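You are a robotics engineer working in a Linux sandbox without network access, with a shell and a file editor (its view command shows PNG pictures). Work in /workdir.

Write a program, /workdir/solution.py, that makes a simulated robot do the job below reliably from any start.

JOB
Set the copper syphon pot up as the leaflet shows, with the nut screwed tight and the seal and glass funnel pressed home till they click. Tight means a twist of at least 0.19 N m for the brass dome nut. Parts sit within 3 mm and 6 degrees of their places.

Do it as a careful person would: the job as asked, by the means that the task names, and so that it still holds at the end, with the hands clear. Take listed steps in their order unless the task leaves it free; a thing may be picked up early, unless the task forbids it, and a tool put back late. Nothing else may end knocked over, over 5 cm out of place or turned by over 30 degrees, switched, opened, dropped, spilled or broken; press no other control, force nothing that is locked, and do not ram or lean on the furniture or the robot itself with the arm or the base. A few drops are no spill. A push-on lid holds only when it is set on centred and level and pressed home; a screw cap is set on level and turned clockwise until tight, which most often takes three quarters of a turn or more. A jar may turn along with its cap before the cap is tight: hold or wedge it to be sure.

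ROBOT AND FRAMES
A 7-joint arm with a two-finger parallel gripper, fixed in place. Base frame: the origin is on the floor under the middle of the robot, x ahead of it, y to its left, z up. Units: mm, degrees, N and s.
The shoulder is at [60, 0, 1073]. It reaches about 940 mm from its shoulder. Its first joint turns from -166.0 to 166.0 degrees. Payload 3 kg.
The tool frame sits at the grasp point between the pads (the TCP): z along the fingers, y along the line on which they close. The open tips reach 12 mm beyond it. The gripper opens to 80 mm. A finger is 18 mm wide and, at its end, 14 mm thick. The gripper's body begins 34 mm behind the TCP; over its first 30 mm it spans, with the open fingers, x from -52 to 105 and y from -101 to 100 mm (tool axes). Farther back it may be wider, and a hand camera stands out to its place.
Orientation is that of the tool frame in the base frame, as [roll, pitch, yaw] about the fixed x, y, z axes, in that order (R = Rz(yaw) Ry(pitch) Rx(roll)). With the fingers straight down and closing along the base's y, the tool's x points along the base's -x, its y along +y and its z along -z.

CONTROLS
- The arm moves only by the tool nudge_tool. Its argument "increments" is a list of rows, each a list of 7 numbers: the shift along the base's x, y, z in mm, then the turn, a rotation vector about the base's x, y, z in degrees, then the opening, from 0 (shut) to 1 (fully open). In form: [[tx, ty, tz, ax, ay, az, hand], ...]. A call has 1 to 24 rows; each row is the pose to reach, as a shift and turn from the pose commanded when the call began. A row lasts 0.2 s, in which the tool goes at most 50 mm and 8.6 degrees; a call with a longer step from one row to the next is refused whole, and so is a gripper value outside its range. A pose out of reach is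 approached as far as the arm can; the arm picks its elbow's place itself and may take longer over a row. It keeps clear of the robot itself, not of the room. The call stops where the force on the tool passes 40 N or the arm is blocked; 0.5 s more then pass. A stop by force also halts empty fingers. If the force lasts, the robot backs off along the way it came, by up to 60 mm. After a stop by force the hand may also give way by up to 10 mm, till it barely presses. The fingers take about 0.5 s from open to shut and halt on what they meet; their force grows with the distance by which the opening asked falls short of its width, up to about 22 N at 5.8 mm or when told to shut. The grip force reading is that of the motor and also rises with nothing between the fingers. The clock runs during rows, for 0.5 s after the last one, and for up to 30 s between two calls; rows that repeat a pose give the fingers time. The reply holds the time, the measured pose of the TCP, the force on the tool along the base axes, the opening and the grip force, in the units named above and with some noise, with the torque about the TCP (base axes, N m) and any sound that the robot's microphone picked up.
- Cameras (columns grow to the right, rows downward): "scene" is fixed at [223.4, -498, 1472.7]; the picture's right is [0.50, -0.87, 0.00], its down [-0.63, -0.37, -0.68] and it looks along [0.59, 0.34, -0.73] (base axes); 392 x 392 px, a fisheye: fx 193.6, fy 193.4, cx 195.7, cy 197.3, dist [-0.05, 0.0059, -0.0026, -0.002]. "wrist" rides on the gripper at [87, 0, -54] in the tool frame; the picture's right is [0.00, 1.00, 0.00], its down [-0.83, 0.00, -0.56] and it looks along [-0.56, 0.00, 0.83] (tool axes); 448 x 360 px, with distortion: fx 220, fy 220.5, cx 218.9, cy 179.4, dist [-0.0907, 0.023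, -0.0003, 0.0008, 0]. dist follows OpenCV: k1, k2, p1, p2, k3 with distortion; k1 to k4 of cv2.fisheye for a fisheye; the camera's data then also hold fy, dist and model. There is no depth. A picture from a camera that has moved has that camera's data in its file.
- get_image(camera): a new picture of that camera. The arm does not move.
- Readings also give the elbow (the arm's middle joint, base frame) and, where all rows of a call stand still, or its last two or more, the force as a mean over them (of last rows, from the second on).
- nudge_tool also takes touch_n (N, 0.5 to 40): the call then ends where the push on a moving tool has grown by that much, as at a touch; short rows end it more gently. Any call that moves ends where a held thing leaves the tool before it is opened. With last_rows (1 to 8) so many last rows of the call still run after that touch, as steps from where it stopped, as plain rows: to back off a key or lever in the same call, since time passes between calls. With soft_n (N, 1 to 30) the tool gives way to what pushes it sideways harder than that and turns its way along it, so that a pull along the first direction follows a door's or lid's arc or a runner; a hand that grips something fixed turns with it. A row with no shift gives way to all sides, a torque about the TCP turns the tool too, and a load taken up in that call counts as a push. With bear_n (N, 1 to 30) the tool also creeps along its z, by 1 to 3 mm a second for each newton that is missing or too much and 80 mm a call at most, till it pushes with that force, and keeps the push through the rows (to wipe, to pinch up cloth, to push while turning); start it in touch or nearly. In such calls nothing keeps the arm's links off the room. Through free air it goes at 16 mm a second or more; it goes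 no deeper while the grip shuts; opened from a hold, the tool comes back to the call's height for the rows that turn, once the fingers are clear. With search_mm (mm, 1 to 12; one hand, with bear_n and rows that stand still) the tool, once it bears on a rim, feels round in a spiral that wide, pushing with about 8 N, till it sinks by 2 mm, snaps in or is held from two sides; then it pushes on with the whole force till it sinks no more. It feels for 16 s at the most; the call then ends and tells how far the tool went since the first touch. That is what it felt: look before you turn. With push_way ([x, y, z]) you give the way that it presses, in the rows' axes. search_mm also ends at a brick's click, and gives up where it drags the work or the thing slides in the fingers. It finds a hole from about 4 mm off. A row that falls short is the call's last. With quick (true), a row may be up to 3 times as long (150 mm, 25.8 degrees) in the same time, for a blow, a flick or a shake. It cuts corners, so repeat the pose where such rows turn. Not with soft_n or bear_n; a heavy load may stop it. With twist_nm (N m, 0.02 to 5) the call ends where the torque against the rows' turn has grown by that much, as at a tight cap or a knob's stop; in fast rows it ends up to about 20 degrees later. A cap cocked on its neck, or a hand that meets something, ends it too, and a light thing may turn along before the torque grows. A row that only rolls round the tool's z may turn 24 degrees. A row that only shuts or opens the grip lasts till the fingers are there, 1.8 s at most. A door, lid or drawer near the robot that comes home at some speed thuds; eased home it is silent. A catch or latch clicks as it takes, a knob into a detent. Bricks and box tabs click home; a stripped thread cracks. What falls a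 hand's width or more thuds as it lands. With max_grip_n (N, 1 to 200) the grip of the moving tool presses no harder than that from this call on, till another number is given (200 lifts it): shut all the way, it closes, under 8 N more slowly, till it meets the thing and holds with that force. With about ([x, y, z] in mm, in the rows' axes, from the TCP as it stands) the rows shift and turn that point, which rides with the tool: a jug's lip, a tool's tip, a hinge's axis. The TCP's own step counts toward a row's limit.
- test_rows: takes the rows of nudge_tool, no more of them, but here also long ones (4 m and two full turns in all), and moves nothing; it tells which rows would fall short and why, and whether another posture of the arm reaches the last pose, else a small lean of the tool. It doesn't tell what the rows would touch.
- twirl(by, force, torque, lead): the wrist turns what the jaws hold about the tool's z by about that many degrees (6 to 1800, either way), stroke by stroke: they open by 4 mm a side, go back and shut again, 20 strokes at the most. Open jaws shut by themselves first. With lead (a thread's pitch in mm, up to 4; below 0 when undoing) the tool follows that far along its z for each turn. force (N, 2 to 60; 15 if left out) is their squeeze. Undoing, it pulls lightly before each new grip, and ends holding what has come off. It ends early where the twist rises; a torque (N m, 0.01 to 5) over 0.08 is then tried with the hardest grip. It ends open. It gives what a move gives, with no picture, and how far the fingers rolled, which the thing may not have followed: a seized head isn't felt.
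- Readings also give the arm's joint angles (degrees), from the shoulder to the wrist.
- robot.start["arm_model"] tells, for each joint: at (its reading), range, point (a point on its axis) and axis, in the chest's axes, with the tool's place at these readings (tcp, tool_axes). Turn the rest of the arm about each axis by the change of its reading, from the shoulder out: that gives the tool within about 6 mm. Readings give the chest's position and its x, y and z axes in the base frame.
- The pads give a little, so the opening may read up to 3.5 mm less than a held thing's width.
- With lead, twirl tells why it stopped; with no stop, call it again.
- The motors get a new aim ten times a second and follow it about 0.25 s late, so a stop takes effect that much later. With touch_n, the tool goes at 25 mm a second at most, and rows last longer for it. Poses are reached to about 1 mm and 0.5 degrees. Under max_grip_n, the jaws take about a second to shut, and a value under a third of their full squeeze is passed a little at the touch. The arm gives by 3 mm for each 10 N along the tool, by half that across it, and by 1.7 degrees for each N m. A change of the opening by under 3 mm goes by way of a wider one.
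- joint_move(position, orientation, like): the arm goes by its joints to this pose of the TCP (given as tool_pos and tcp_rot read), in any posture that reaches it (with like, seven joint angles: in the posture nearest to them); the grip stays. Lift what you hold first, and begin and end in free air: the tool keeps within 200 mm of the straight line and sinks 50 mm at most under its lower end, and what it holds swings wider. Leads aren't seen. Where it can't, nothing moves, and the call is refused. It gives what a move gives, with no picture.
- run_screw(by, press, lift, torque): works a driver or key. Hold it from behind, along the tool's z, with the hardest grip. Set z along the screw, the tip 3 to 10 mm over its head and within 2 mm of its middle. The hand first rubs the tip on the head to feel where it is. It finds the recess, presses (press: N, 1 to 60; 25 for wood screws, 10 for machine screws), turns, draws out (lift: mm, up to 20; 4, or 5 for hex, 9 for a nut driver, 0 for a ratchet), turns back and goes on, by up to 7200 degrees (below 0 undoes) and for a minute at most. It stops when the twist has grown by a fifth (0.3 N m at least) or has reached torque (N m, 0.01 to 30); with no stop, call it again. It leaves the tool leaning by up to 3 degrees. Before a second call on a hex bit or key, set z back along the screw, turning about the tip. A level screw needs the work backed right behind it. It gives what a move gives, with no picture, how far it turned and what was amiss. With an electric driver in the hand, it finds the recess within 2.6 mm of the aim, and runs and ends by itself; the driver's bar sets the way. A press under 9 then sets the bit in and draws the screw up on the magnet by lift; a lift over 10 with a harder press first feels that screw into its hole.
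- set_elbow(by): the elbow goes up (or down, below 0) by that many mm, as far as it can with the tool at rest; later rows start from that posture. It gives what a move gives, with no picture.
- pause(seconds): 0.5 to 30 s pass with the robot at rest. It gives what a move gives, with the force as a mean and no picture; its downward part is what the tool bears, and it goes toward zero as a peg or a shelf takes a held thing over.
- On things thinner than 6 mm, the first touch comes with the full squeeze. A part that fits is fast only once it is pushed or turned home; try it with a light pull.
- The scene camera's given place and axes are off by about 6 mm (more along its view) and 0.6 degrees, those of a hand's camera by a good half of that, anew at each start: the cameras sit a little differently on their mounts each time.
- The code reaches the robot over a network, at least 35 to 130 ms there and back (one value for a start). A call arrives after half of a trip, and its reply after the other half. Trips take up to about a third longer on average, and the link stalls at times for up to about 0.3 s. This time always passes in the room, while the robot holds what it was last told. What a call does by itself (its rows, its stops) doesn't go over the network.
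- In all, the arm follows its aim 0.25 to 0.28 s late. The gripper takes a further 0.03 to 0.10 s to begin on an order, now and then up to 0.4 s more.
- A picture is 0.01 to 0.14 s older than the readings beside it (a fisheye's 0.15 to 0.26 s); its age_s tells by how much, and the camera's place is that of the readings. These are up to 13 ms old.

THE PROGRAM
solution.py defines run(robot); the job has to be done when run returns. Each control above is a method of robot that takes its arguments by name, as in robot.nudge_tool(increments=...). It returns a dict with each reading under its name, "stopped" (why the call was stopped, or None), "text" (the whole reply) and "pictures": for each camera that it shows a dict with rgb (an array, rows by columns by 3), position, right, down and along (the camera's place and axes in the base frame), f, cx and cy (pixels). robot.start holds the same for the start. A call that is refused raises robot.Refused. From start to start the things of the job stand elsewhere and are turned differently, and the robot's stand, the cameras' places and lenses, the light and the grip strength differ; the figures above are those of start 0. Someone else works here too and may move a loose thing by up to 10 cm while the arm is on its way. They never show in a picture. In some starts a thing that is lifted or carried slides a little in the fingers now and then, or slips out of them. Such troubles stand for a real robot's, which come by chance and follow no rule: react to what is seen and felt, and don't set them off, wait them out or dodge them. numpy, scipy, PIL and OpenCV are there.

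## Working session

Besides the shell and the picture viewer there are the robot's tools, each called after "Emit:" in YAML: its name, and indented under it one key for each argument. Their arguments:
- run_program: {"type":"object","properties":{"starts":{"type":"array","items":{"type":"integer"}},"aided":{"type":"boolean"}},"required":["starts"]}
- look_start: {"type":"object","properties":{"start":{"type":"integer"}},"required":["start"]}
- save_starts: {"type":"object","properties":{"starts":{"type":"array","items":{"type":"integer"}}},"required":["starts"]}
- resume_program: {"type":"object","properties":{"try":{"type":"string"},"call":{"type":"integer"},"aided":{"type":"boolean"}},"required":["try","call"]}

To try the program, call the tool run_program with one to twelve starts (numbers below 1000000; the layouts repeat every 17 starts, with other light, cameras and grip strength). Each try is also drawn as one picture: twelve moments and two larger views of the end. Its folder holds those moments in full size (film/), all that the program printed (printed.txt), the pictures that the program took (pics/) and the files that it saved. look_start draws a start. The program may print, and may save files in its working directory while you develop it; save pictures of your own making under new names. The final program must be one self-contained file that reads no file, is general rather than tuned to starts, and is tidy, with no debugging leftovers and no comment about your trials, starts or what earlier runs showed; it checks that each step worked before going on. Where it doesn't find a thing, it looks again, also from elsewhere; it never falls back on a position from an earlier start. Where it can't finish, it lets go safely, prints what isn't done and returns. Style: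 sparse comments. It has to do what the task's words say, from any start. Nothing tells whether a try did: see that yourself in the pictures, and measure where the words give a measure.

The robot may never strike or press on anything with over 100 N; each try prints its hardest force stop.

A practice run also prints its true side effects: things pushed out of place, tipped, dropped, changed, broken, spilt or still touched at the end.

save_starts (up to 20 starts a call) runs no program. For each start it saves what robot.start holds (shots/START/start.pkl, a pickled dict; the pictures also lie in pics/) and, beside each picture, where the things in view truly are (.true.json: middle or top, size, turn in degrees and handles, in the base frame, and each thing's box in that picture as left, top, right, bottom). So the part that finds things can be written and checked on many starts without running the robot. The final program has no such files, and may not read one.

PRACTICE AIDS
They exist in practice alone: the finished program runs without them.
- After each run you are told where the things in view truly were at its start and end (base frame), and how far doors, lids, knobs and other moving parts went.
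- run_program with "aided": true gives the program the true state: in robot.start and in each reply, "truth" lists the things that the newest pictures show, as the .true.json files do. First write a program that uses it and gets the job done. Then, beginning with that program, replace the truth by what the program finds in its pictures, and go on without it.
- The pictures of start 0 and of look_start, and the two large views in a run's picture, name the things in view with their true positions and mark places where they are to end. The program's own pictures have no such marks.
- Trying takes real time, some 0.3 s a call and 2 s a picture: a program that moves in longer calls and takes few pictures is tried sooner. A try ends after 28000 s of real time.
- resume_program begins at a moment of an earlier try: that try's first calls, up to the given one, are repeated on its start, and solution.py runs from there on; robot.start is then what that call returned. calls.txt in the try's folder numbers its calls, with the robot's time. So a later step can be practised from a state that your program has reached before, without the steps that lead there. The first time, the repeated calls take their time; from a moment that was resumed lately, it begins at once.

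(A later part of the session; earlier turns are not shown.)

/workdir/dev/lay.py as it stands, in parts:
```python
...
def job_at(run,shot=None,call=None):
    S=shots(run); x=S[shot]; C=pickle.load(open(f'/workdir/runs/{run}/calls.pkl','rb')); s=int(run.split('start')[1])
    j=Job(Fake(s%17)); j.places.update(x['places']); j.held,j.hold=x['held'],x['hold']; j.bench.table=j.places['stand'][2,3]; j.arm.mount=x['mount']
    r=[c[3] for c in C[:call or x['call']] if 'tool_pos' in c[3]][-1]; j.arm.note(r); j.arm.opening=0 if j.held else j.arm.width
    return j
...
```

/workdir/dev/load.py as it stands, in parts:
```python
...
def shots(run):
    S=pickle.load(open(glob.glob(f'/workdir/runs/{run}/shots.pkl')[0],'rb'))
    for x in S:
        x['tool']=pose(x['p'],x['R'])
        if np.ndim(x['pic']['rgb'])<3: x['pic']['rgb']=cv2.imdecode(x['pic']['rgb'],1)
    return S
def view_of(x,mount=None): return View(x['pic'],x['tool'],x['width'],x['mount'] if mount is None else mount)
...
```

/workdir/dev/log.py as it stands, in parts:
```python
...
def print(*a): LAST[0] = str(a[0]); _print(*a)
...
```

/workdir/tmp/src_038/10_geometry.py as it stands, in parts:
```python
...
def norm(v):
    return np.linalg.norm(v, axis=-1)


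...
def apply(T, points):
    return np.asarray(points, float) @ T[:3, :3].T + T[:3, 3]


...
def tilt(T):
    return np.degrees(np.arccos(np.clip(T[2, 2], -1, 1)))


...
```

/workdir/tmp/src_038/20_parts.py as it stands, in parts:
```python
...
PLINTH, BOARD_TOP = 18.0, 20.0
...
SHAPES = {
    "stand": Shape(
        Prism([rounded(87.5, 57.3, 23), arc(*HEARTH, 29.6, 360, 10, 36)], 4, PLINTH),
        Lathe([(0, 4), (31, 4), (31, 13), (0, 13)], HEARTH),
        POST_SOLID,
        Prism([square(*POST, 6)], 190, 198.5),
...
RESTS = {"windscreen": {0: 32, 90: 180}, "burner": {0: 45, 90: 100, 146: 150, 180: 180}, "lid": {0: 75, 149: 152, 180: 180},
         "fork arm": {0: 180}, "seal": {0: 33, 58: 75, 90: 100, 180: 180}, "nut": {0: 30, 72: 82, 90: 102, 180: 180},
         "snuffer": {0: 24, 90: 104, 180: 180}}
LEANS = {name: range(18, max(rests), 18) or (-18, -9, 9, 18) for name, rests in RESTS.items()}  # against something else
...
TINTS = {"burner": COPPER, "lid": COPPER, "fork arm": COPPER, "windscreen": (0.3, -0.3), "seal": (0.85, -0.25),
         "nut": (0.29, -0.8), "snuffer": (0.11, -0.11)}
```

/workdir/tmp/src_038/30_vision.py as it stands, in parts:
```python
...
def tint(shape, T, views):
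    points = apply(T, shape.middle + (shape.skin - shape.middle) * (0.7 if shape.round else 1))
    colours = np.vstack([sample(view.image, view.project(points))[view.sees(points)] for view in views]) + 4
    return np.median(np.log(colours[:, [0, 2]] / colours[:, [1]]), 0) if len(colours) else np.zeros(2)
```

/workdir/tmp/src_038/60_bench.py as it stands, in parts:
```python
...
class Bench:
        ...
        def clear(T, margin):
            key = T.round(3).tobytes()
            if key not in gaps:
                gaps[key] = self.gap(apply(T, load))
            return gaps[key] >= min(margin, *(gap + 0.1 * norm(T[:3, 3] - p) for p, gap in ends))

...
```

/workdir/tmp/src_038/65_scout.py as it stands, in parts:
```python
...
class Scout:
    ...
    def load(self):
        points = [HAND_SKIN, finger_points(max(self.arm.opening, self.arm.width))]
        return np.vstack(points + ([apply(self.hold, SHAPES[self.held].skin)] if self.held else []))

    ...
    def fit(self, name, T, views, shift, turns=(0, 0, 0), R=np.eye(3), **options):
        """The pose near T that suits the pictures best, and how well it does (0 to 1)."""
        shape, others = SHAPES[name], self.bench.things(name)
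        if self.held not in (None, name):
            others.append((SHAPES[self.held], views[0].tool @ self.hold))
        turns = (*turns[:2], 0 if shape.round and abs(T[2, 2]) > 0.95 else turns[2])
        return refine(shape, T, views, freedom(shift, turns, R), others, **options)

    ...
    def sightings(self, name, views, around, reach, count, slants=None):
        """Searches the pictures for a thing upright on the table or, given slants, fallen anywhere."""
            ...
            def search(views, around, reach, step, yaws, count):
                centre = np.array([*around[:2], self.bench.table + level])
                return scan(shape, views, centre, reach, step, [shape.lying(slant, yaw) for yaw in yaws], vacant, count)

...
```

```bash
cd /workdir; cat dev/lay.py; cat dev/t_plan.py; grep -c 'judge' runs/0[234]*/log.txt | grep -v ':0' | tr '\n' ' '; nproc; sed -n '/^class Shape/,$p' src/10_geometry.py
```

```text
exec(open('/workdir/dev/load.py').read())
import json
def layout(s):
    t={x['name']:x for c in('wrist','scene') for x in json.load(open(f'/workdir/shots/{s}/pics/000_{c}.true.json'))['things']}
    W=true_poses(t.values()); g=W['globe']; R=g[:3,:3]
    W['board']=pose(g[:3,3]-R@np.array(ON_BOARD['globe']),R)
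    for k,v in ON_BOARD.items(): W[k]=W['board']@pose(v)
    W['stand']=pose((535,493,750),turn(z=-45)); return W
class Fake:
    def __init__(s,n): s.start=pickle.load(open(f'/workdir/shots/{n}/start.pkl','rb'))
ch=Chain(Fake(0).start)
def job_at(run,shot=None,call=None):
    S=shots(run); x=S[shot]; C=pickle.load(open(f'/workdir/runs/{run}/calls.pkl','rb')); s=int(run.split('start')[1])
    j=Job(Fake(s%17)); j.places.update(x['places']); j.held,j.hold=x['held'],x['hold']; j.bench.table=j.places['stand'][2,3]; j.arm.mount=x['mount']
    r=[c[3] for c in C[:call or x['call']] if 'tool_pos' in c[3]][-1]; j.arm.note(r); j.arm.opening=0 if j.held else j.arm.width
    return j
def why(j,stops):
    b,load,A,q=j.bench,j.load(),j.arm.tool,j.arm.joints
    print('from',A[:3,3].round(),round(facing(A)),q.round(),'to',[T[:3,3].round() for T in stops],round(facing(stops[0])),'gaps',round(b.gap(apply(A,load)),1),round(b.gap(apply(stops[0],load)),1))
    t=time.time(); d=b.route(A,q,stops,load); print(' direct',d is not None)
    if d is None:
        way,high=b.change_posture(A,q,stops,load); print(' up',way[-1][:3,3].round(),'swing to',high.round(),j.arm.chain.forward(high)[0][:3,3].round(),f'{time.time()-t:.0f}s')
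exec(open('/workdir/dev/lay.py').read())
for s in map(int,sys.argv[1:]):
    t=time.time(); j=Job(Fake(s)); j.places.update(layout(s)); W=j.places; arm=j.arm; out=[]
    arm.tool=pose((480,470,1120),aim(235)); arm.joints=ch.solve(arm.tool,np.array([55,13,-8,94,2,73,-188.]),30)
    def go(*stops,**k):
        q=j.bench.trace([arm.tool,*stops],arm.joints)[1]
        if q is None: raise Trouble('go')
        arm.tool,arm.joints=stops[-1],q
    def swing(q): arm.joints=q; arm.tool=ch.forward(q)[0]; out.append('S')
    arm.go,arm.swing=go,swing
    try:
        for st in STEPS:
            m,g,stops=j.plan(st); arm.opening=arm.width=g.wide; j.travel(*stops); go(*stops[1:]); out.append(f'{st.name[:3]}{m:.0f}')
            j.hold=inv(stops[1])@j.as_gripped(st,g,stops[1]); j.held=st.name; del W[st.name]; arm.opening=arm.width=g.width
            m,stops=j.plan_place(st,g,j.hold); j.travel(*stops); go(*stops[1:]); j.held=None; W[st.name]=j.seat(st)
    except Trouble as e: out.append(f'FAIL {st.name} {e}')
    print(s,f'{time.time()-t:.0f}s',*out,flush=True)
runs/035_start46/log.txt:12 runs/035_start47/log.txt:10 runs/035_start48/log.txt:5 runs/035_start49/log.txt:7 runs/036_start50/log.txt:21 runs/036_start51/log.txt:16 runs/036_start52/log.txt:47 runs/036_start53/log.txt:21 runs/037_start57/log.txt:1 runs/037_start58/log.txt:2 runs/037_start59/log.txt:34 runs/037_start60/log.txt:2 runs/037_start61/log.txt:31 runs/037_start62/log.txt:1 runs/038_start66/log.txt:1 runs/038_start70/log.txt:1 runs/038_start71/log.txt:2 runs/038_start76/log.txt:1 runs/038_start78/log.txt:1 runs/039_start73/log.txt:1 runs/039_start80/log.txt:2 runs/039_start82/log.txt:1 runs/039_start84/log.txt:1 runs/039_start85/log.txt:3 runs/042_start101/log.txt:2 runs/042_start89/log.txt:1 runs/042_start90/log.txt:1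 runs/042_start93/log.txt:1 runs/043_start59/log.txt:3 runs/043_start9/log.txt:29 2
class Shape:
    """A rigid body made of lathes and prisms, with its origin at the middle of its foot; its core is what it rests on."""

    def __init__(self, *solids, core=None):
        self.solids, self.core = solids, core or solids[0]
        self.hull = self.core.skin(4)
        corners = np.vstack([s.box for s in solids])
        self.lo, self.hi = corners.min(0), corners.max(0)
        self.middle, self.radius = (self.lo + self.hi) / 2, norm(self.hi - self.lo) / 2
        self.round = all(isinstance(s, Lathe) for s in solids)
        skin = np.vstack([s.skin(7) for s in solids])
        self.skin = skin[self.distance(skin) > -1]

    def distance(self, P, opaque=False):
        d = np.full(len(P), 1e3)
        for solid in self.solids:
            if not (opaque and solid.glass):
                d = np.minimum(d, solid.distance(P))
        return d

    @functools.lru_cache(None)
    def lying(self, slant, yaw):
        """The pose in which it rests on the level z = 0, tipped toward yaw, with its middle over the origin."""
        R = turn(z=yaw) @ turn(y=slant)
        return pose((*-(R @ self.middle)[:2], -(self.hull @ R[2]).min() if slant else 0), R)

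    def hides(self, P, eye, margin):
        """Which points are behind this body, as seen from the eye."""
        way, far = unit(eye - P), norm(eye - P)
        slabs = (np.array([self.lo - 2, self.hi + 2])[:, None] - P) / (way + 1e-9)
        t, end = np.maximum(slabs.min(0).max(1), 1.0), np.minimum(slabs.max(0).min(1), far)
        hidden, live = np.zeros(len(P), bool), np.flatnonzero(t < end)
        while len(live):
            d = self.distance(P[live] + t[live, None] * way[live], opaque=True)
            hidden[live[d < margin]] = True
            t[live] += np.maximum(d, 1.5)
            live = live[(d >= margin) & (t[live] < end[live])]
        return hidden

    def edges(self, eye, step):
        P, D = (np.vstack(part) for part in zip(*(s.edges(eye, step) for s in self.solids)))
        keep = ~self.hides(P, eye, -0.3)
        return P[keep], D[keep]
```

```bash
cd /workdir; cat > dev/t_judge2.py <<'E'
import os; os.environ['OMP_NUM_THREADS']=os.environ['OPENBLAS_NUM_THREADS']='1'
exec(open('dev/lay.py').read())
import re
cv2.setNumThreads(1)
TINT0=dict(TINTS); TINTS.clear()
part=int(sys.argv[1]); out=[]; count=0
for d in sorted(glob.glob('runs/03[5-9]_*')+glob.glob('runs/04[23]_*')):
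    r=d.split('/')[1]; seq=[]; S=None; seen={}
    for l in open(d+'/log.txt'):
        if ' shot ' in l: seq.append(int(l.split()[-1]))
        m=re.search(r'\] judge (.*?) (\d+|None) ([\d.]+) t(\d+)',l)
        if m:
            n=m[1]; key=(n,m[2]); seen[key]=seen.get(key,0)+1
            if seen[key]>5: continue
            count+=1
            if count%2!=part: continue
            S=S or shots(r); x=S[seq[-1]]; j=job_at(r,seq[-1]); sh=SHAPES[n]; mid=apply(x['places'][n],sh.middle)
            ks=[k for k in seq[-3:] if n in S[k]['places'] and norm(S[k]['places'][n]-x['places'][n]).max()<1e-6]
            V=[view_of(S[k]) for k in ks]
            if n not in RESTS: continue
            rest=j.sightings(n,V,mid,22,2,RESTS[n]); lean=j.sightings(n,V,mid,22,1,LEANS[n]); free=[]
            for src,fits in (('rest',rest),('lean',lean)):
                for _,T in fits[:3]:
                    T,q=j.fit(n,T,V,(3,3,4),(10,10,10),reaches=(8,6,4,3,2,1.5))
                    low=apply(T,sh.hull)[:,2].min()-j.bench.table; fl=min((low-v for v in (0,PLINTH,BOARD_TOP)),key=abs)
                    free.append((q,T,fl,tint(sh,T,V)-TINT0[n]))
            out.append(dict(run=r,ks=ks,name=n,truth=x['truth'][n],fresh=x['truth'][n]['name'] in x['fresh'],was=(float(m[3]),int(m[4])),rest=[(q,T,tint(sh,T,V)-TINT0[n]) for q,T in rest],free=free))
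pickle.dump(out,open(f'tmp/judge{part}.pkl','wb')); print(len(out))
E
(python3 dev/t_judge2.py 0 > tmp/j0.txt 2>&1 &) ; time timeout 560 python3 dev/t_judge2.py 1; cat tmp/j0.txt
```

```text
57
real	8m51.890s
user	8m43.087s
sys	0m1.735s
```

```bash
cd /workdir; sleep 30; cat tmp/j0.txt; cat > dev/t_judge3.py <<'E'
exec(open('dev/load.py').read())
D=[d for p in (0,1) for d in pickle.load(open(f'tmp/judge{p}.pkl','rb'))]
def ok(d,T): return abs(tilt(T)-d['truth']['tilt'])<12 and norm(apply(T,SHAPES[d['name']].middle)-d['truth']['centre'])<6
for d in D:
    f=lambda q,T: f"{'*' if ok(d,T) else ''}{q:.2f}t{tilt(T):.0f}"
    best=max([(q,T) for q,T,_ in d['rest']]+[(q/1.1-.02,T) for q,T,*_ in d['free']],key=lambda x:x[0])
    flag='' if ok(d,best[1]) else 'WRONG'
    rest=abs(np.array([*RESTS[d['name']]])-d['truth']['tilt']).min()<3
    if flag or (rest and abs(tilt(best[1])-d['truth']['tilt'])>3):
        print(flag,d['run'][:3]+d['run'][9:],d['ks'],d['name'],d['truth']['tilt'],d['truth']['centre'][2],'was',d['was'],'| rest',*[f(q,T)+f'/{norm(c):.2f}' for q,T,c in d['rest'][:3]],'| free',*[f(q,T)+f'/{fl:.1f}' for q,T,fl,c in sorted(d['free'],key=lambda x:-x[0])[:4]])
print(len(D))
import collections
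by=collections.defaultdict(list)
for d in D:
    g=[(q,fl,norm(c)) for q,T,fl,c in d['free'] if ok(d,T)]
    if g: by[d['name']].append(max(g)[1:])
for n,v in by.items(): v=np.array(v); print(n,len(v),'float',np.percentile(v[:,0],[0,10,50,90,100]),'tint',np.percentile(v[:,1],[50,90,100]))
E
python3 dev/t_judge3.py
```

```text
56
WRONG 03546 [17, 18] nut 71 762.0 was (0.22, 5) | rest 0.25t72/0.22 0.25t72/0.20 0.22t0/0.22 | free 0.35t53/1.6 0.31t54/-0.3 0.27t32/1.1 0.27t11/1.2
WRONG 03546 [35, 36] windscreen 180 777.0 was (0.66, 0) | rest 0.66t0/0.10 0.22t90/0.09 0.14t90/0.14 | free 0.70t0/0.6 0.40t7/-2.1 0.27t89/-0.9 0.26t58/1.2
WRONG 03547 [22, 23, 24] windscreen 25 786.0 was (0.16, 90) | rest 0.16t90/0.06 0.14t0/0.08 0.13t90/0.28 | free 0.22t19/0.7 0.19t51/-2.3 0.18t32/0.8 0.17t89/0.4
WRONG 03547 [40, 41] burner 180 19.0 was (0.17, 90) | rest 0.19t90/0.37 0.17t90/0.45 0.17t90/0.16 | free 0.25t94/-2.8 0.25t94/-2.8 0.20t85/0.9 0.20t114/-1.3
WRONG 03547 [43, 44, 45] burner 180 19.0 was (0.12, 97) | rest 0.18t146/0.70 0.17t146/0.71 0.16t90/0.70 | free 0.23t115/-1.7 0.22t162/1.7 0.21t130/2.5 0.21t157/0.8
WRONG 03650 [24, 25, 26] snuffer 161 12.0 was (0.25, 94) | rest 0.29t90/0.31 0.26t0/0.28 0.25t0/0.37 | free 0.30t94/-2.7 0.29t48/-2.1 0.28t4/-2.6 0.27t3/-0.7
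WRONG 03650 [27, 28, 29] snuffer 161 12.0 was (0.31, 59) | rest 0.21t0/0.38 0.19t0/0.33 0.19t90/0.30 | free 0.37t59/-0.0 0.28t10/-0.5 0.27t106/0.0 0.22t120/0.4
WRONG 03651 [55, 56] snuffer 89 10.0 was (0.27, 17) | rest 0.26t0/0.22 0.22t90/0.24 0.19t90/0.20 | free 0.32t17/-2.0 0.32t11/-1.2 0.29t98/-4.5 0.29t98/-4.4
WRONG 03652 [15, 16, 17] nut 74 12.0 was (0.24, 0) | rest 0.24t0/0.18 0.20t72/0.18 0.20t90/0.18 | free 0.27t69/2.3 0.26t2/-2.1 0.24t90/-1.7 0.24t90/-1.7
WRONG 03652 [18, 19, 20] nut 74 12.0 was (0.19, 72) | rest 0.19t72/0.20 0.16t72/0.23 0.13t0/0.24 | free 0.23t21/-1.0 0.21t34/-0.0 0.19t77/-0.8 0.18t115/-2.9
WRONG 03652 [34, 35] snuffer 89 10.0 was (0.43, 89) | rest 0.45t90/0.26 0.34t0/0.23 0.34t90/0.20 | free 0.49t89/-1.0 0.45t22/-2.4 0.40t83/-0.5 0.40t83/-0.5
WRONG 03652 [37, 38] snuffer 89 10.0 was (0.37, 66) | rest 0.54t90/1.00 0.41t180/0.95 0.39t0/0.94 | free 0.70t3/-0.6 0.66t7/0.9 0.47t178/-2.1 0.45t91/0.4
WRONG 03652 [39, 40, 41] snuffer 89 10.0 was (0.3, 90) | rest 0.35t90/0.39 0.30t90/0.20 0.26t0/0.29 | free 0.37t94/-1.1 0.30t91/-1.3 0.30t91/-1.3 0.29t2/-0.8
WRONG 03653 [10, 11, 12] snuffer 0 57.0 was (0.27, 68) | rest 0.24t90/0.90 0.18t0/0.23 0.17t0/0.23 | free 0.61t5/-0.7 0.32t68/-2.1 0.30t105/-1.0 0.28t95/-0.3
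WRONG 03653 [16, 17] snuffer 0 57.0 was (0.37, 117) | rest 0.51t0/1.06 0.29t90/1.03 0.28t90/1.01 | free 0.52t2/-1.0 0.40t68/-1.9 0.38t126/-2.8 0.33t30/-0.9
WRONG 03653 [29, 30] nut 0 779.0 was (0.29, 44) | rest 0.28t0/0.20 0.23t72/0.20 0.22t72/0.23 | free 0.35t44/1.6 0.28t26/2.5 0.28t69/-1.9 0.27t59/-3.2
WRONG 03759 [34, 35] nut 0 960.0 was (0.25, 64) | rest 0.14t72/0.36 0.14t72/0.33 0.09t90/0.16 | free 0.30t64/-3.6 0.21t67/3.1 0.21t67/3.1 0.16t68/3.7
WRONG 03759 [38, 39] nut 0 960.0 was (0.21, 90) | rest 0.24t90/0.47 0.21t90/0.17 0.20t0/0.47 | free 0.27t56/0.7 0.22t2/0.8 0.19t38/-2.6 0.19t85/-0.9
WRONG 03759 [43, 44] nut 0 960.0 was (0.23, 85) | rest 0.28t0/0.61 0.28t72/0.46 0.28t0/0.48 | free 0.29t69/-1.1 0.28t3/0.0 0.27t88/-0.6 0.26t23/1.2
WRONG 03761 [35, 36, 37] nut 0 960.0 was (0.16, 123) | rest 0.14t90/0.17 0.13t90/0.17 0.12t72/0.13 | free 0.19t123/-0.2 0.17t66/-0.3 0.15t108/-0.2 0.15t36/0.2
WRONG 03761 [40, 41] nut 0 960.0 was (0.32, 2) | rest 0.32t0/0.35 0.25t0/0.43 0.23t90/0.44 | free 0.37t2/-1.3 0.35t7/1.9 0.30t18/0.6 0.29t92/0.6
 0439 [20, 21] nut 0 761.0 was (0.61, 4) | rest *0.61t0/0.23 0.39t72/0.25 0.31t90/0.21 | free *0.69t4/-0.1 0.55t74/-1.4 0.55t74/-1.4 0.52t82/-2.4
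 0439 [28, 29] nut 0 761.0 was (0.53, 7) | rest *0.48t0/0.25 0.37t90/0.25 0.36t72/0.23 | free *0.61t7/-0.2 *0.56t2/0.1 0.54t27/-2.6 0.47t82/-2.6
WRONG 03546 [14, 15] nut 71 762.0 was (0.16, 5) | rest 0.19t72/0.41 0.13t72/0.31 0.12t90/0.24 | free 0.37t62/-1.6 0.22t66/-3.9 0.22t66/-3.9 0.21t65/1.3
WRONG 03546 [17, 18, 19] nut 71 762.0 was (0.21, 90) | rest 0.21t90/0.21 0.19t0/0.20 0.18t72/0.21 | free 0.27t41/-2.0 0.25t17/-4.1 0.24t46/-0.2 0.21t3/-0.7
WRONG 03546 [40, 41] windscreen 180 777.0 was (0.6, 0) | rest 0.60t0/0.14 0.27t90/0.12 0.20t90/0.16 | free 0.68t0/0.9 0.66t0/0.9 0.25t89/-0.6 0.24t55/-0.5
WRONG 03547 [22, 23] windscreen 25 786.0 was (0.16, 0) | rest 0.16t0/0.09 0.15t0/0.09 0.15t90/0.09 | free 0.31t51/-3.0 0.21t17/-1.0 0.20t5/0.2 0.18t93/-0.9
WRONG 03547 [25, 26] windscreen 25 786.0 was (0.19, 93) | rest 0.18t90/0.08 0.17t0/0.09 0.16t0/0.10 | free 0.31t74/1.4 0.28t24/-5.6 0.23t93/0.9 0.21t34/-0.4
WRONG 03547 [43, 44] burner 180 19.0 was (0.16, 90) | rest 0.22t90/0.69 0.20t146/0.69 0.16t90/0.19 | free 0.31t83/-2.5 0.31t83/-2.5 0.25t148/2.2 0.24t65/3.6
WRONG 03650 [24, 25] snuffer 161 12.0 was (0.31, 90) | rest 0.32t90/0.22 0.30t0/0.22 0.27t0/0.30 | free 0.37t2/-2.1 0.36t3/-1.3 0.31t69/-2.9 0.27t91/-0.8
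WRONG 03650 [27, 28] snuffer 161 12.0 was (0.21, 40) | rest 0.22t0/0.36 0.20t180/0.41 0.17t90/0.36 | free 0.39t131/0.4 0.27t131/0.1 0.25t5/-2.3 0.24t172/-2.3
WRONG 03650 [31, 32] snuffer 161 12.0 was (0.37, 72) | rest 0.26t90/0.27 0.24t0/0.26 0.23t0/0.27 | free 0.47t54/0.5 0.43t72/-0.9 0.36t69/-0.9 0.27t15/-1.2
WRONG 03651 [53, 54] snuffer 89 10.0 was (0.36, 90) | rest 0.36t90/0.17 0.23t90/0.19 0.21t0/0.17 | free 0.43t67/-1.2 0.36t89/2.5 0.36t89/2.5 0.28t88/2.3
WRONG 03651 [55, 56, 57] snuffer 89 10.0 was (0.18, 98) | rest 0.19t0/0.25 0.18t90/0.63 0.17t90/0.26 | free 0.22t98/-4.3 0.22t98/-4.3 0.22t10/-0.5 0.19t5/0.5
WRONG 03652 [15, 16] nut 74 12.0 was (0.27, 44) | rest 0.25t0/0.23 0.23t90/0.23 0.22t0/0.20 | free 0.32t44/-5.0 0.31t39/-4.5 0.26t13/1.3 0.23t2/-2.2
WRONG 03652 [18, 19] nut 74 12.0 was (0.21, 72) | rest 0.24t72/0.26 0.22t90/0.26 0.19t72/0.24 | free 0.23t81/0.3 0.21t112/-2.3 0.19t38/-5.3 0.19t66/-1.2
WRONG 03652 [21, 22] nut 74 12.0 was (0.34, 59) | rest 0.13t72/0.40 0.11t72/0.43 0.08t90/0.24 | free 0.39t59/0.7 0.19t64/-1.0 0.19t64/-1.0 0.17t58/2.6
WRONG 03652 [34, 35, 36] snuffer 89 10.0 was (0.37, 89) | rest 0.39t90/0.25 0.28t0/0.22 0.25t90/0.23 | free 0.43t89/-1.0 0.38t50/0.0 0.31t84/-4.4 0.31t84/-4.4
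WRONG 03652 [39, 40] snuffer 89 10.0 was (0.39, 90) | rest 0.39t90/0.15 0.37t90/0.28 0.31t0/0.16 | free 0.43t51/-1.2 0.41t94/-1.6 0.40t92/-1.5 0.40t92/-1.5
WRONG 03653 [10, 11] snuffer 0 57.0 was (0.38, 67) | rest 0.33t90/0.20 0.31t90/0.87 0.24t0/0.24 | free 0.65t7/0.4 0.46t89/1.2 0.46t89/1.2 0.35t87/2.0
WRONG 03653 [13, 14] snuffer 0 57.0 was (0.3, 23) | rest 0.27t90/0.73 0.25t0/0.24 0.25t90/0.20 | free 0.36t23/-2.2 0.28t91/-0.6 0.27t73/-2.3 0.25t0/-0.2
WRONG 03653 [16, 17, 18] snuffer 0 57.0 was (0.24, 68) | rest 0.38t180/1.12 0.33t0/1.19 0.23t90/1.04 | free 0.61t2/-0.5 0.57t12/0.0 0.46t179/-3.3 0.28t68/-2.9
WRONG 03653 [29, 30, 31] nut 0 779.0 was (0.23, 72) | rest 0.23t72/0.20 0.22t0/0.20 0.18t90/0.19 | free 0.27t76/0.8 0.26t13/0.5 0.25t4/2.1 0.24t123/-3.0
WRONG 03759 [36, 37] nut 0 960.0 was (0.23, 109) | rest 0.20t72/0.42 0.18t72/0.32 0.09t0/0.16 | free 0.22t66/0.7 0.22t66/0.7 0.20t67/0.2 0.17t58/2.4
WRONG 03759 [40, 41] nut 0 960.0 was (0.32, 144) | rest 0.24t90/0.50 0.22t72/0.54 0.21t90/0.53 | free 0.38t144/-4.2 0.32t37/-0.6 0.29t48/-0.5 0.27t93/-0.6
WRONG 03761 [35, 36] nut 0 960.0 was (0.13, 125) | rest 0.12t72/0.14 0.12t72/0.13 0.11t90/0.17 | free 0.17t125/0.6 0.14t67/0.2 0.14t108/-0.1 0.14t36/0.3
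WRONG 03761 [38, 39] nut 0 960.0 was (0.36, 62) | rest 0.16t90/0.24 0.16t72/0.24 0.14t72/0.25 | free 0.42t62/-0.6 0.21t66/0.2 0.21t66/0.2 0.21t79/1.7
WRONG 03761 [42, 43] nut 0 960.0 was (0.3, 72) | rest 0.31t72/0.22 0.30t72/0.22 0.23t90/0.51 | free 0.30t104/-0.1 0.28t117/0.2 0.27t65/-1.9 0.27t65/-1.9
WRONG 04289 [24, 25] windscreen 159 785.0 was (0.61, 21) | rest 0.23t0/0.25 0.22t90/0.07 0.20t90/0.29 | free 0.69t21/0.4 0.59t24/-1.3 0.40t14/-1.3 0.39t75/1.2
113
nut 21 float [-0.54 -0.24  0.08  0.43  0.52] tint [0.19 0.27 0.55]
seal 10 float [-0.69 -0.63 -0.38  0.02  0.82] tint [0.05 0.08 0.12]
fork arm 7 float [-0.41 -0.37 -0.12  0.37  0.65] tint [0.05 0.09 0.11]
windscreen 4 float [-0.13  0.01  0.49  0.65  0.65] tint [0.15 0.19 0.19]
burner 5 float [-0.31 -0.14  0.13  0.23  0.28] tint [0.11 0.13 0.13]
snuffer 13 float [-0.36 -0.19  0.07  0.2   0.43] tint [0.03 0.07 0.1 ]
lid 6 float [-0.74 -0.63 -0.32  0.32  0.36] tint [0.05 0.15 0.15]
```

```bash
cd /workdir; rm -rf tmp/src_042; cp -r src tmp/src_042; sed -n 1,75p src/10_geometry.py; cat dev/ed.py
```

```text
"""Assembles the copper syphon pot in the order of its leaflet.

Parts are found by matching the edges of their shapes to hand-camera pictures.
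Poses are 4 x 4 matrices in the base frame; units are mm, degrees and N.
"""
import functools
import itertools

import cv2
import numpy as np
from scipy.optimize import least_squares
from scipy.spatial.transform import Rotation

UP = np.array([0.0, 0.0, 1.0])


# ---------------------------------------------------------------- geometry

def norm(v):
    return np.linalg.norm(v, axis=-1)


def unit(v):
    v = np.asarray(v, float)
    return v / np.maximum(norm(v), 1e-9)[..., None]


def turn(x=0.0, y=0.0, z=0.0):
    return Rotation.from_rotvec([x, y, z], degrees=True).as_matrix()


def rotvec(R):
    return Rotation.from_matrix(R).as_rotvec(degrees=True)


def pose(p=(0, 0, 0), R=None):
    T = np.eye(4)
    T[:3, 3] = p
    if R is not None:
        T[:3, :3] = R
    return T


def inv(T):
    return pose(-T[:3, :3].T @ T[:3, 3], T[:3, :3].T)


def apply(T, points):
    return np.asarray(points, float) @ T[:3, :3].T + T[:3, 3]


def shifted(T, d):
    return pose(T[:3, 3] + d, T[:3, :3])


def raised(T, height):
    return shifted(T, UP * height)


def blend(A, B, s):
    R = turn(*(s * rotvec(B[:3, :3] @ A[:3, :3].T))) @ A[:3, :3]
    return pose(A[:3, 3] + s * (B[:3, 3] - A[:3, 3]), R)


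def apart(A, B):
    return norm(A[:3, 3] - B[:3, 3]), norm(rotvec(A[:3, :3] @ B[:3, :3].T))


def heading(v):
    return np.degrees(np.arctan2(v[1], v[0]))


def wrap(angle, period=360.0):
    return (angle + period / 2) % period - period / 2

def edit(p,*pairs):
    s=open(p).read()
    for a,b in pairs:
        assert s.count(a)==1,(p,a,s.count(a))
        s=s.replace(a,b)
    open(p,'w').write(s)
def between(p,a,b,new):
    s=open(p).read(); i=s.index(a); j=s.index(b,i) if b else len(s)
    open(p,'w').write(s[:i]+new+s[j:])
```

```bash
cd /workdir; for f in runs/03[4-9]_*/log.txt runs/04[12]_*/log.txt; do awk -v f=${f:5:12} '/^\[[0-9]+\] == /{lab=$3" "$4} /\] depth [-0-9]/{d=$3; s=""} /bear_n/{ if (match($0,/search/)) s=s" S"; else s=s" B"} /depth after/{ if (s!="" || d>3) print lab, d, s, $4}' $f; done | sort | awk '{k=$1; printf "%s; ", $0; if (NR%6==0) print ""}' | sed 's/ place//g' | cut -c1-220
```

```text
burner 1.40  B -0.30; burner 2.50  B 0.20; burner 2.90  B 0.10; burner 3.10  B -0.00; burner 3.30  B -0.10; burner 3.40  B -0.10; 
burner 3.40  B S 0.20; burner 3.41  B 0.10; burner 3.50  B -0.00; burner 3.50  B 0.00; burner 3.50  B 0.10; burner 3.50  B S 0.20; 
burner 3.60  B S 0.10; burner 3.70  B -0.00; burner 3.80  B 0.10; burner 3.90  B -0.20; burner 3.90  B 0.20; burner 3.90  B S 0.00; 
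burner 4.10  B -0.20; burner 4.10  B 0.00; burner 4.40  B 0.40; fork arm 1.91  B 0.00; fork arm 11.23  B 0.09; fork arm 2.60  B -0.26; 
fork arm 4.11  B 0.44; fork arm 4.76  B -0.14; fork arm 4.77  B 0.20; fork arm 5.24  B -0.53; fork arm 5.73  B 1.67; fork arm 5.73  B S -0.17; 
fork arm 5.77  B 0.70; fork arm 5.97  B -0.03; fork arm 5.97  B S -0.09; fork arm 6.15  B 1.72; fork arm 6.40  B 0.10; fork arm 6.47  B 0.11; 
fork arm 6.47  B S 0.18; fork arm 6.50  B 0.10; fork arm 6.63  B S -0.10; fork arm 6.64  B S -0.13; fork arm 6.67  B -0.03; fork arm 6.70  B 0.14; 
fork arm 6.73  B -0.07; fork arm 6.80  B 0.03; fork arm 6.93  B -0.13; fork arm 7.06  B -0.00; fork arm 7.13  B S 0.07; fork arm 7.24  B 1.34; 
fork arm 7.24  B S 0.00; fork arm 8.07  B S -0.20; fork arm 8.17  B S -0.06; fork arm 8.20  B S 0.07; funnel 93.60  B S 3.90; funnel 94.50  B S 6.50; 
globe 5.30  B -0.30; globe 5.30  B 0.54; globe 5.70  B 0.00; globe 5.80  B 0.00; globe 6.00  B -0.20; globe 6.10  B -0.10; 
globe 6.10  B 0.50; globe 6.11  B 1.31; globe 6.20  B -0.20; globe 6.20  B 0.10; globe 6.20  B 0.20; globe 6.30  B -0.10; 
globe 6.30  B 0.00; globe 6.40  B -0.10; globe 6.40  B 0.63; globe 6.40  B 0.90; globe 6.41  B 0.61; globe 6.43  B 0.53; 
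globe 6.51  B 0.61; globe 6.60  B 0.10; globe 6.60  B 0.21; globe 6.70  B 0.10; globe 6.70  B S 0.11; globe 6.80  B 0.10; 
globe 7.00  B S 0.00; globe 7.01  B S 0.31; globe 7.50  B S 0.30; nut 7.00  7.00; nut 7.30  7.30; nut 7.30  7.30; 
nut 7.40  7.40; nut 7.40  7.40; nut 7.40  7.40; nut 7.40  7.40; nut 7.40  7.40; nut 7.40  7.40; 
nut 7.40  7.40; nut 7.48  7.48; nut 7.50  7.50; nut 7.50  7.50; nut 7.50  7.50; nut 7.50  7.50; 
nut 7.50  7.50; nut 7.50  7.50; nut 7.50  7.50; nut 7.50  7.50; nut 7.50  7.50; nut 7.60  7.60; 
nut 7.60  7.60; nut 7.60  7.60; nut 7.60  7.60; nut 7.60  7.60; nut 7.60  7.60; nut 7.60  7.60; 
nut 7.60  7.60; nut 7.60  7.60; nut 7.60  7.60; nut 7.60  7.60; nut 7.60  7.60; nut 7.60  7.60; 
nut 7.60  7.60; nut 7.61  7.61; nut 7.67  7.67; nut 7.70  7.32; nut 7.70  7.70; nut 7.70  7.70; 
nut 7.70  7.70; nut 7.70  7.70; nut 7.70  7.70; nut 7.71  7.71; nut 7.80  7.43; nut 7.80  7.80; 
nut 7.80  7.80; nut 7.80  7.80; nut 7.90  7.90; nut 7.90  7.90; nut 8.40  7.58; nut 8.60  B 7.90; 
nut 8.90  B 7.40; nut 9.60  B 6.90; nut 9.68  B 7.59; nut 9.70  B 7.58; seal 6.82  6.82; seal 6.96  6.96; 
seal 7.61  7.61; seal 8.05  7.95; snuffer 7.40  B -0.20; snuffer 8.03  B 0.34; snuffer 8.10  B 0.30; snuffer 8.30  B S 0.20; 
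snuffer 8.32  B 0.22; stirrer 10.09  B S 0.21; stirrer 10.68  B S 0.07; stirrer 11.19  B S 4.35; stirrer 11.31  B S 0.13; stirrer 12.04  B S 1.59; 
stirrer 2.27  B S 1.74; stirrer 38.86  B S -1.02; stirrer 39.16  B S 0.04; stirrer 39.38  B S -0.72; stirrer 39.83  B S -0.15; stirrer 40.59  B S -0.36; 
stirrer 40.61  B S -1.11; stirrer 40.71  B S 0.41; stirrer 42.08  B S 0.31; stirrer 42.09  B S 1.88; stirrer 42.17  B S 3.85; stirrer 42.30  B S 3.65; 
stirrer 9.51  B S 0.12; wick holder 10.91  B 1.71; wick holder 11.30  B S 0.17; wick holder 11.50  B S -0.42; wick holder 12.04  B S 0.40; wick holder 12.19  B S 0.70; 
windscreen 5.00  B 0.00; 
```

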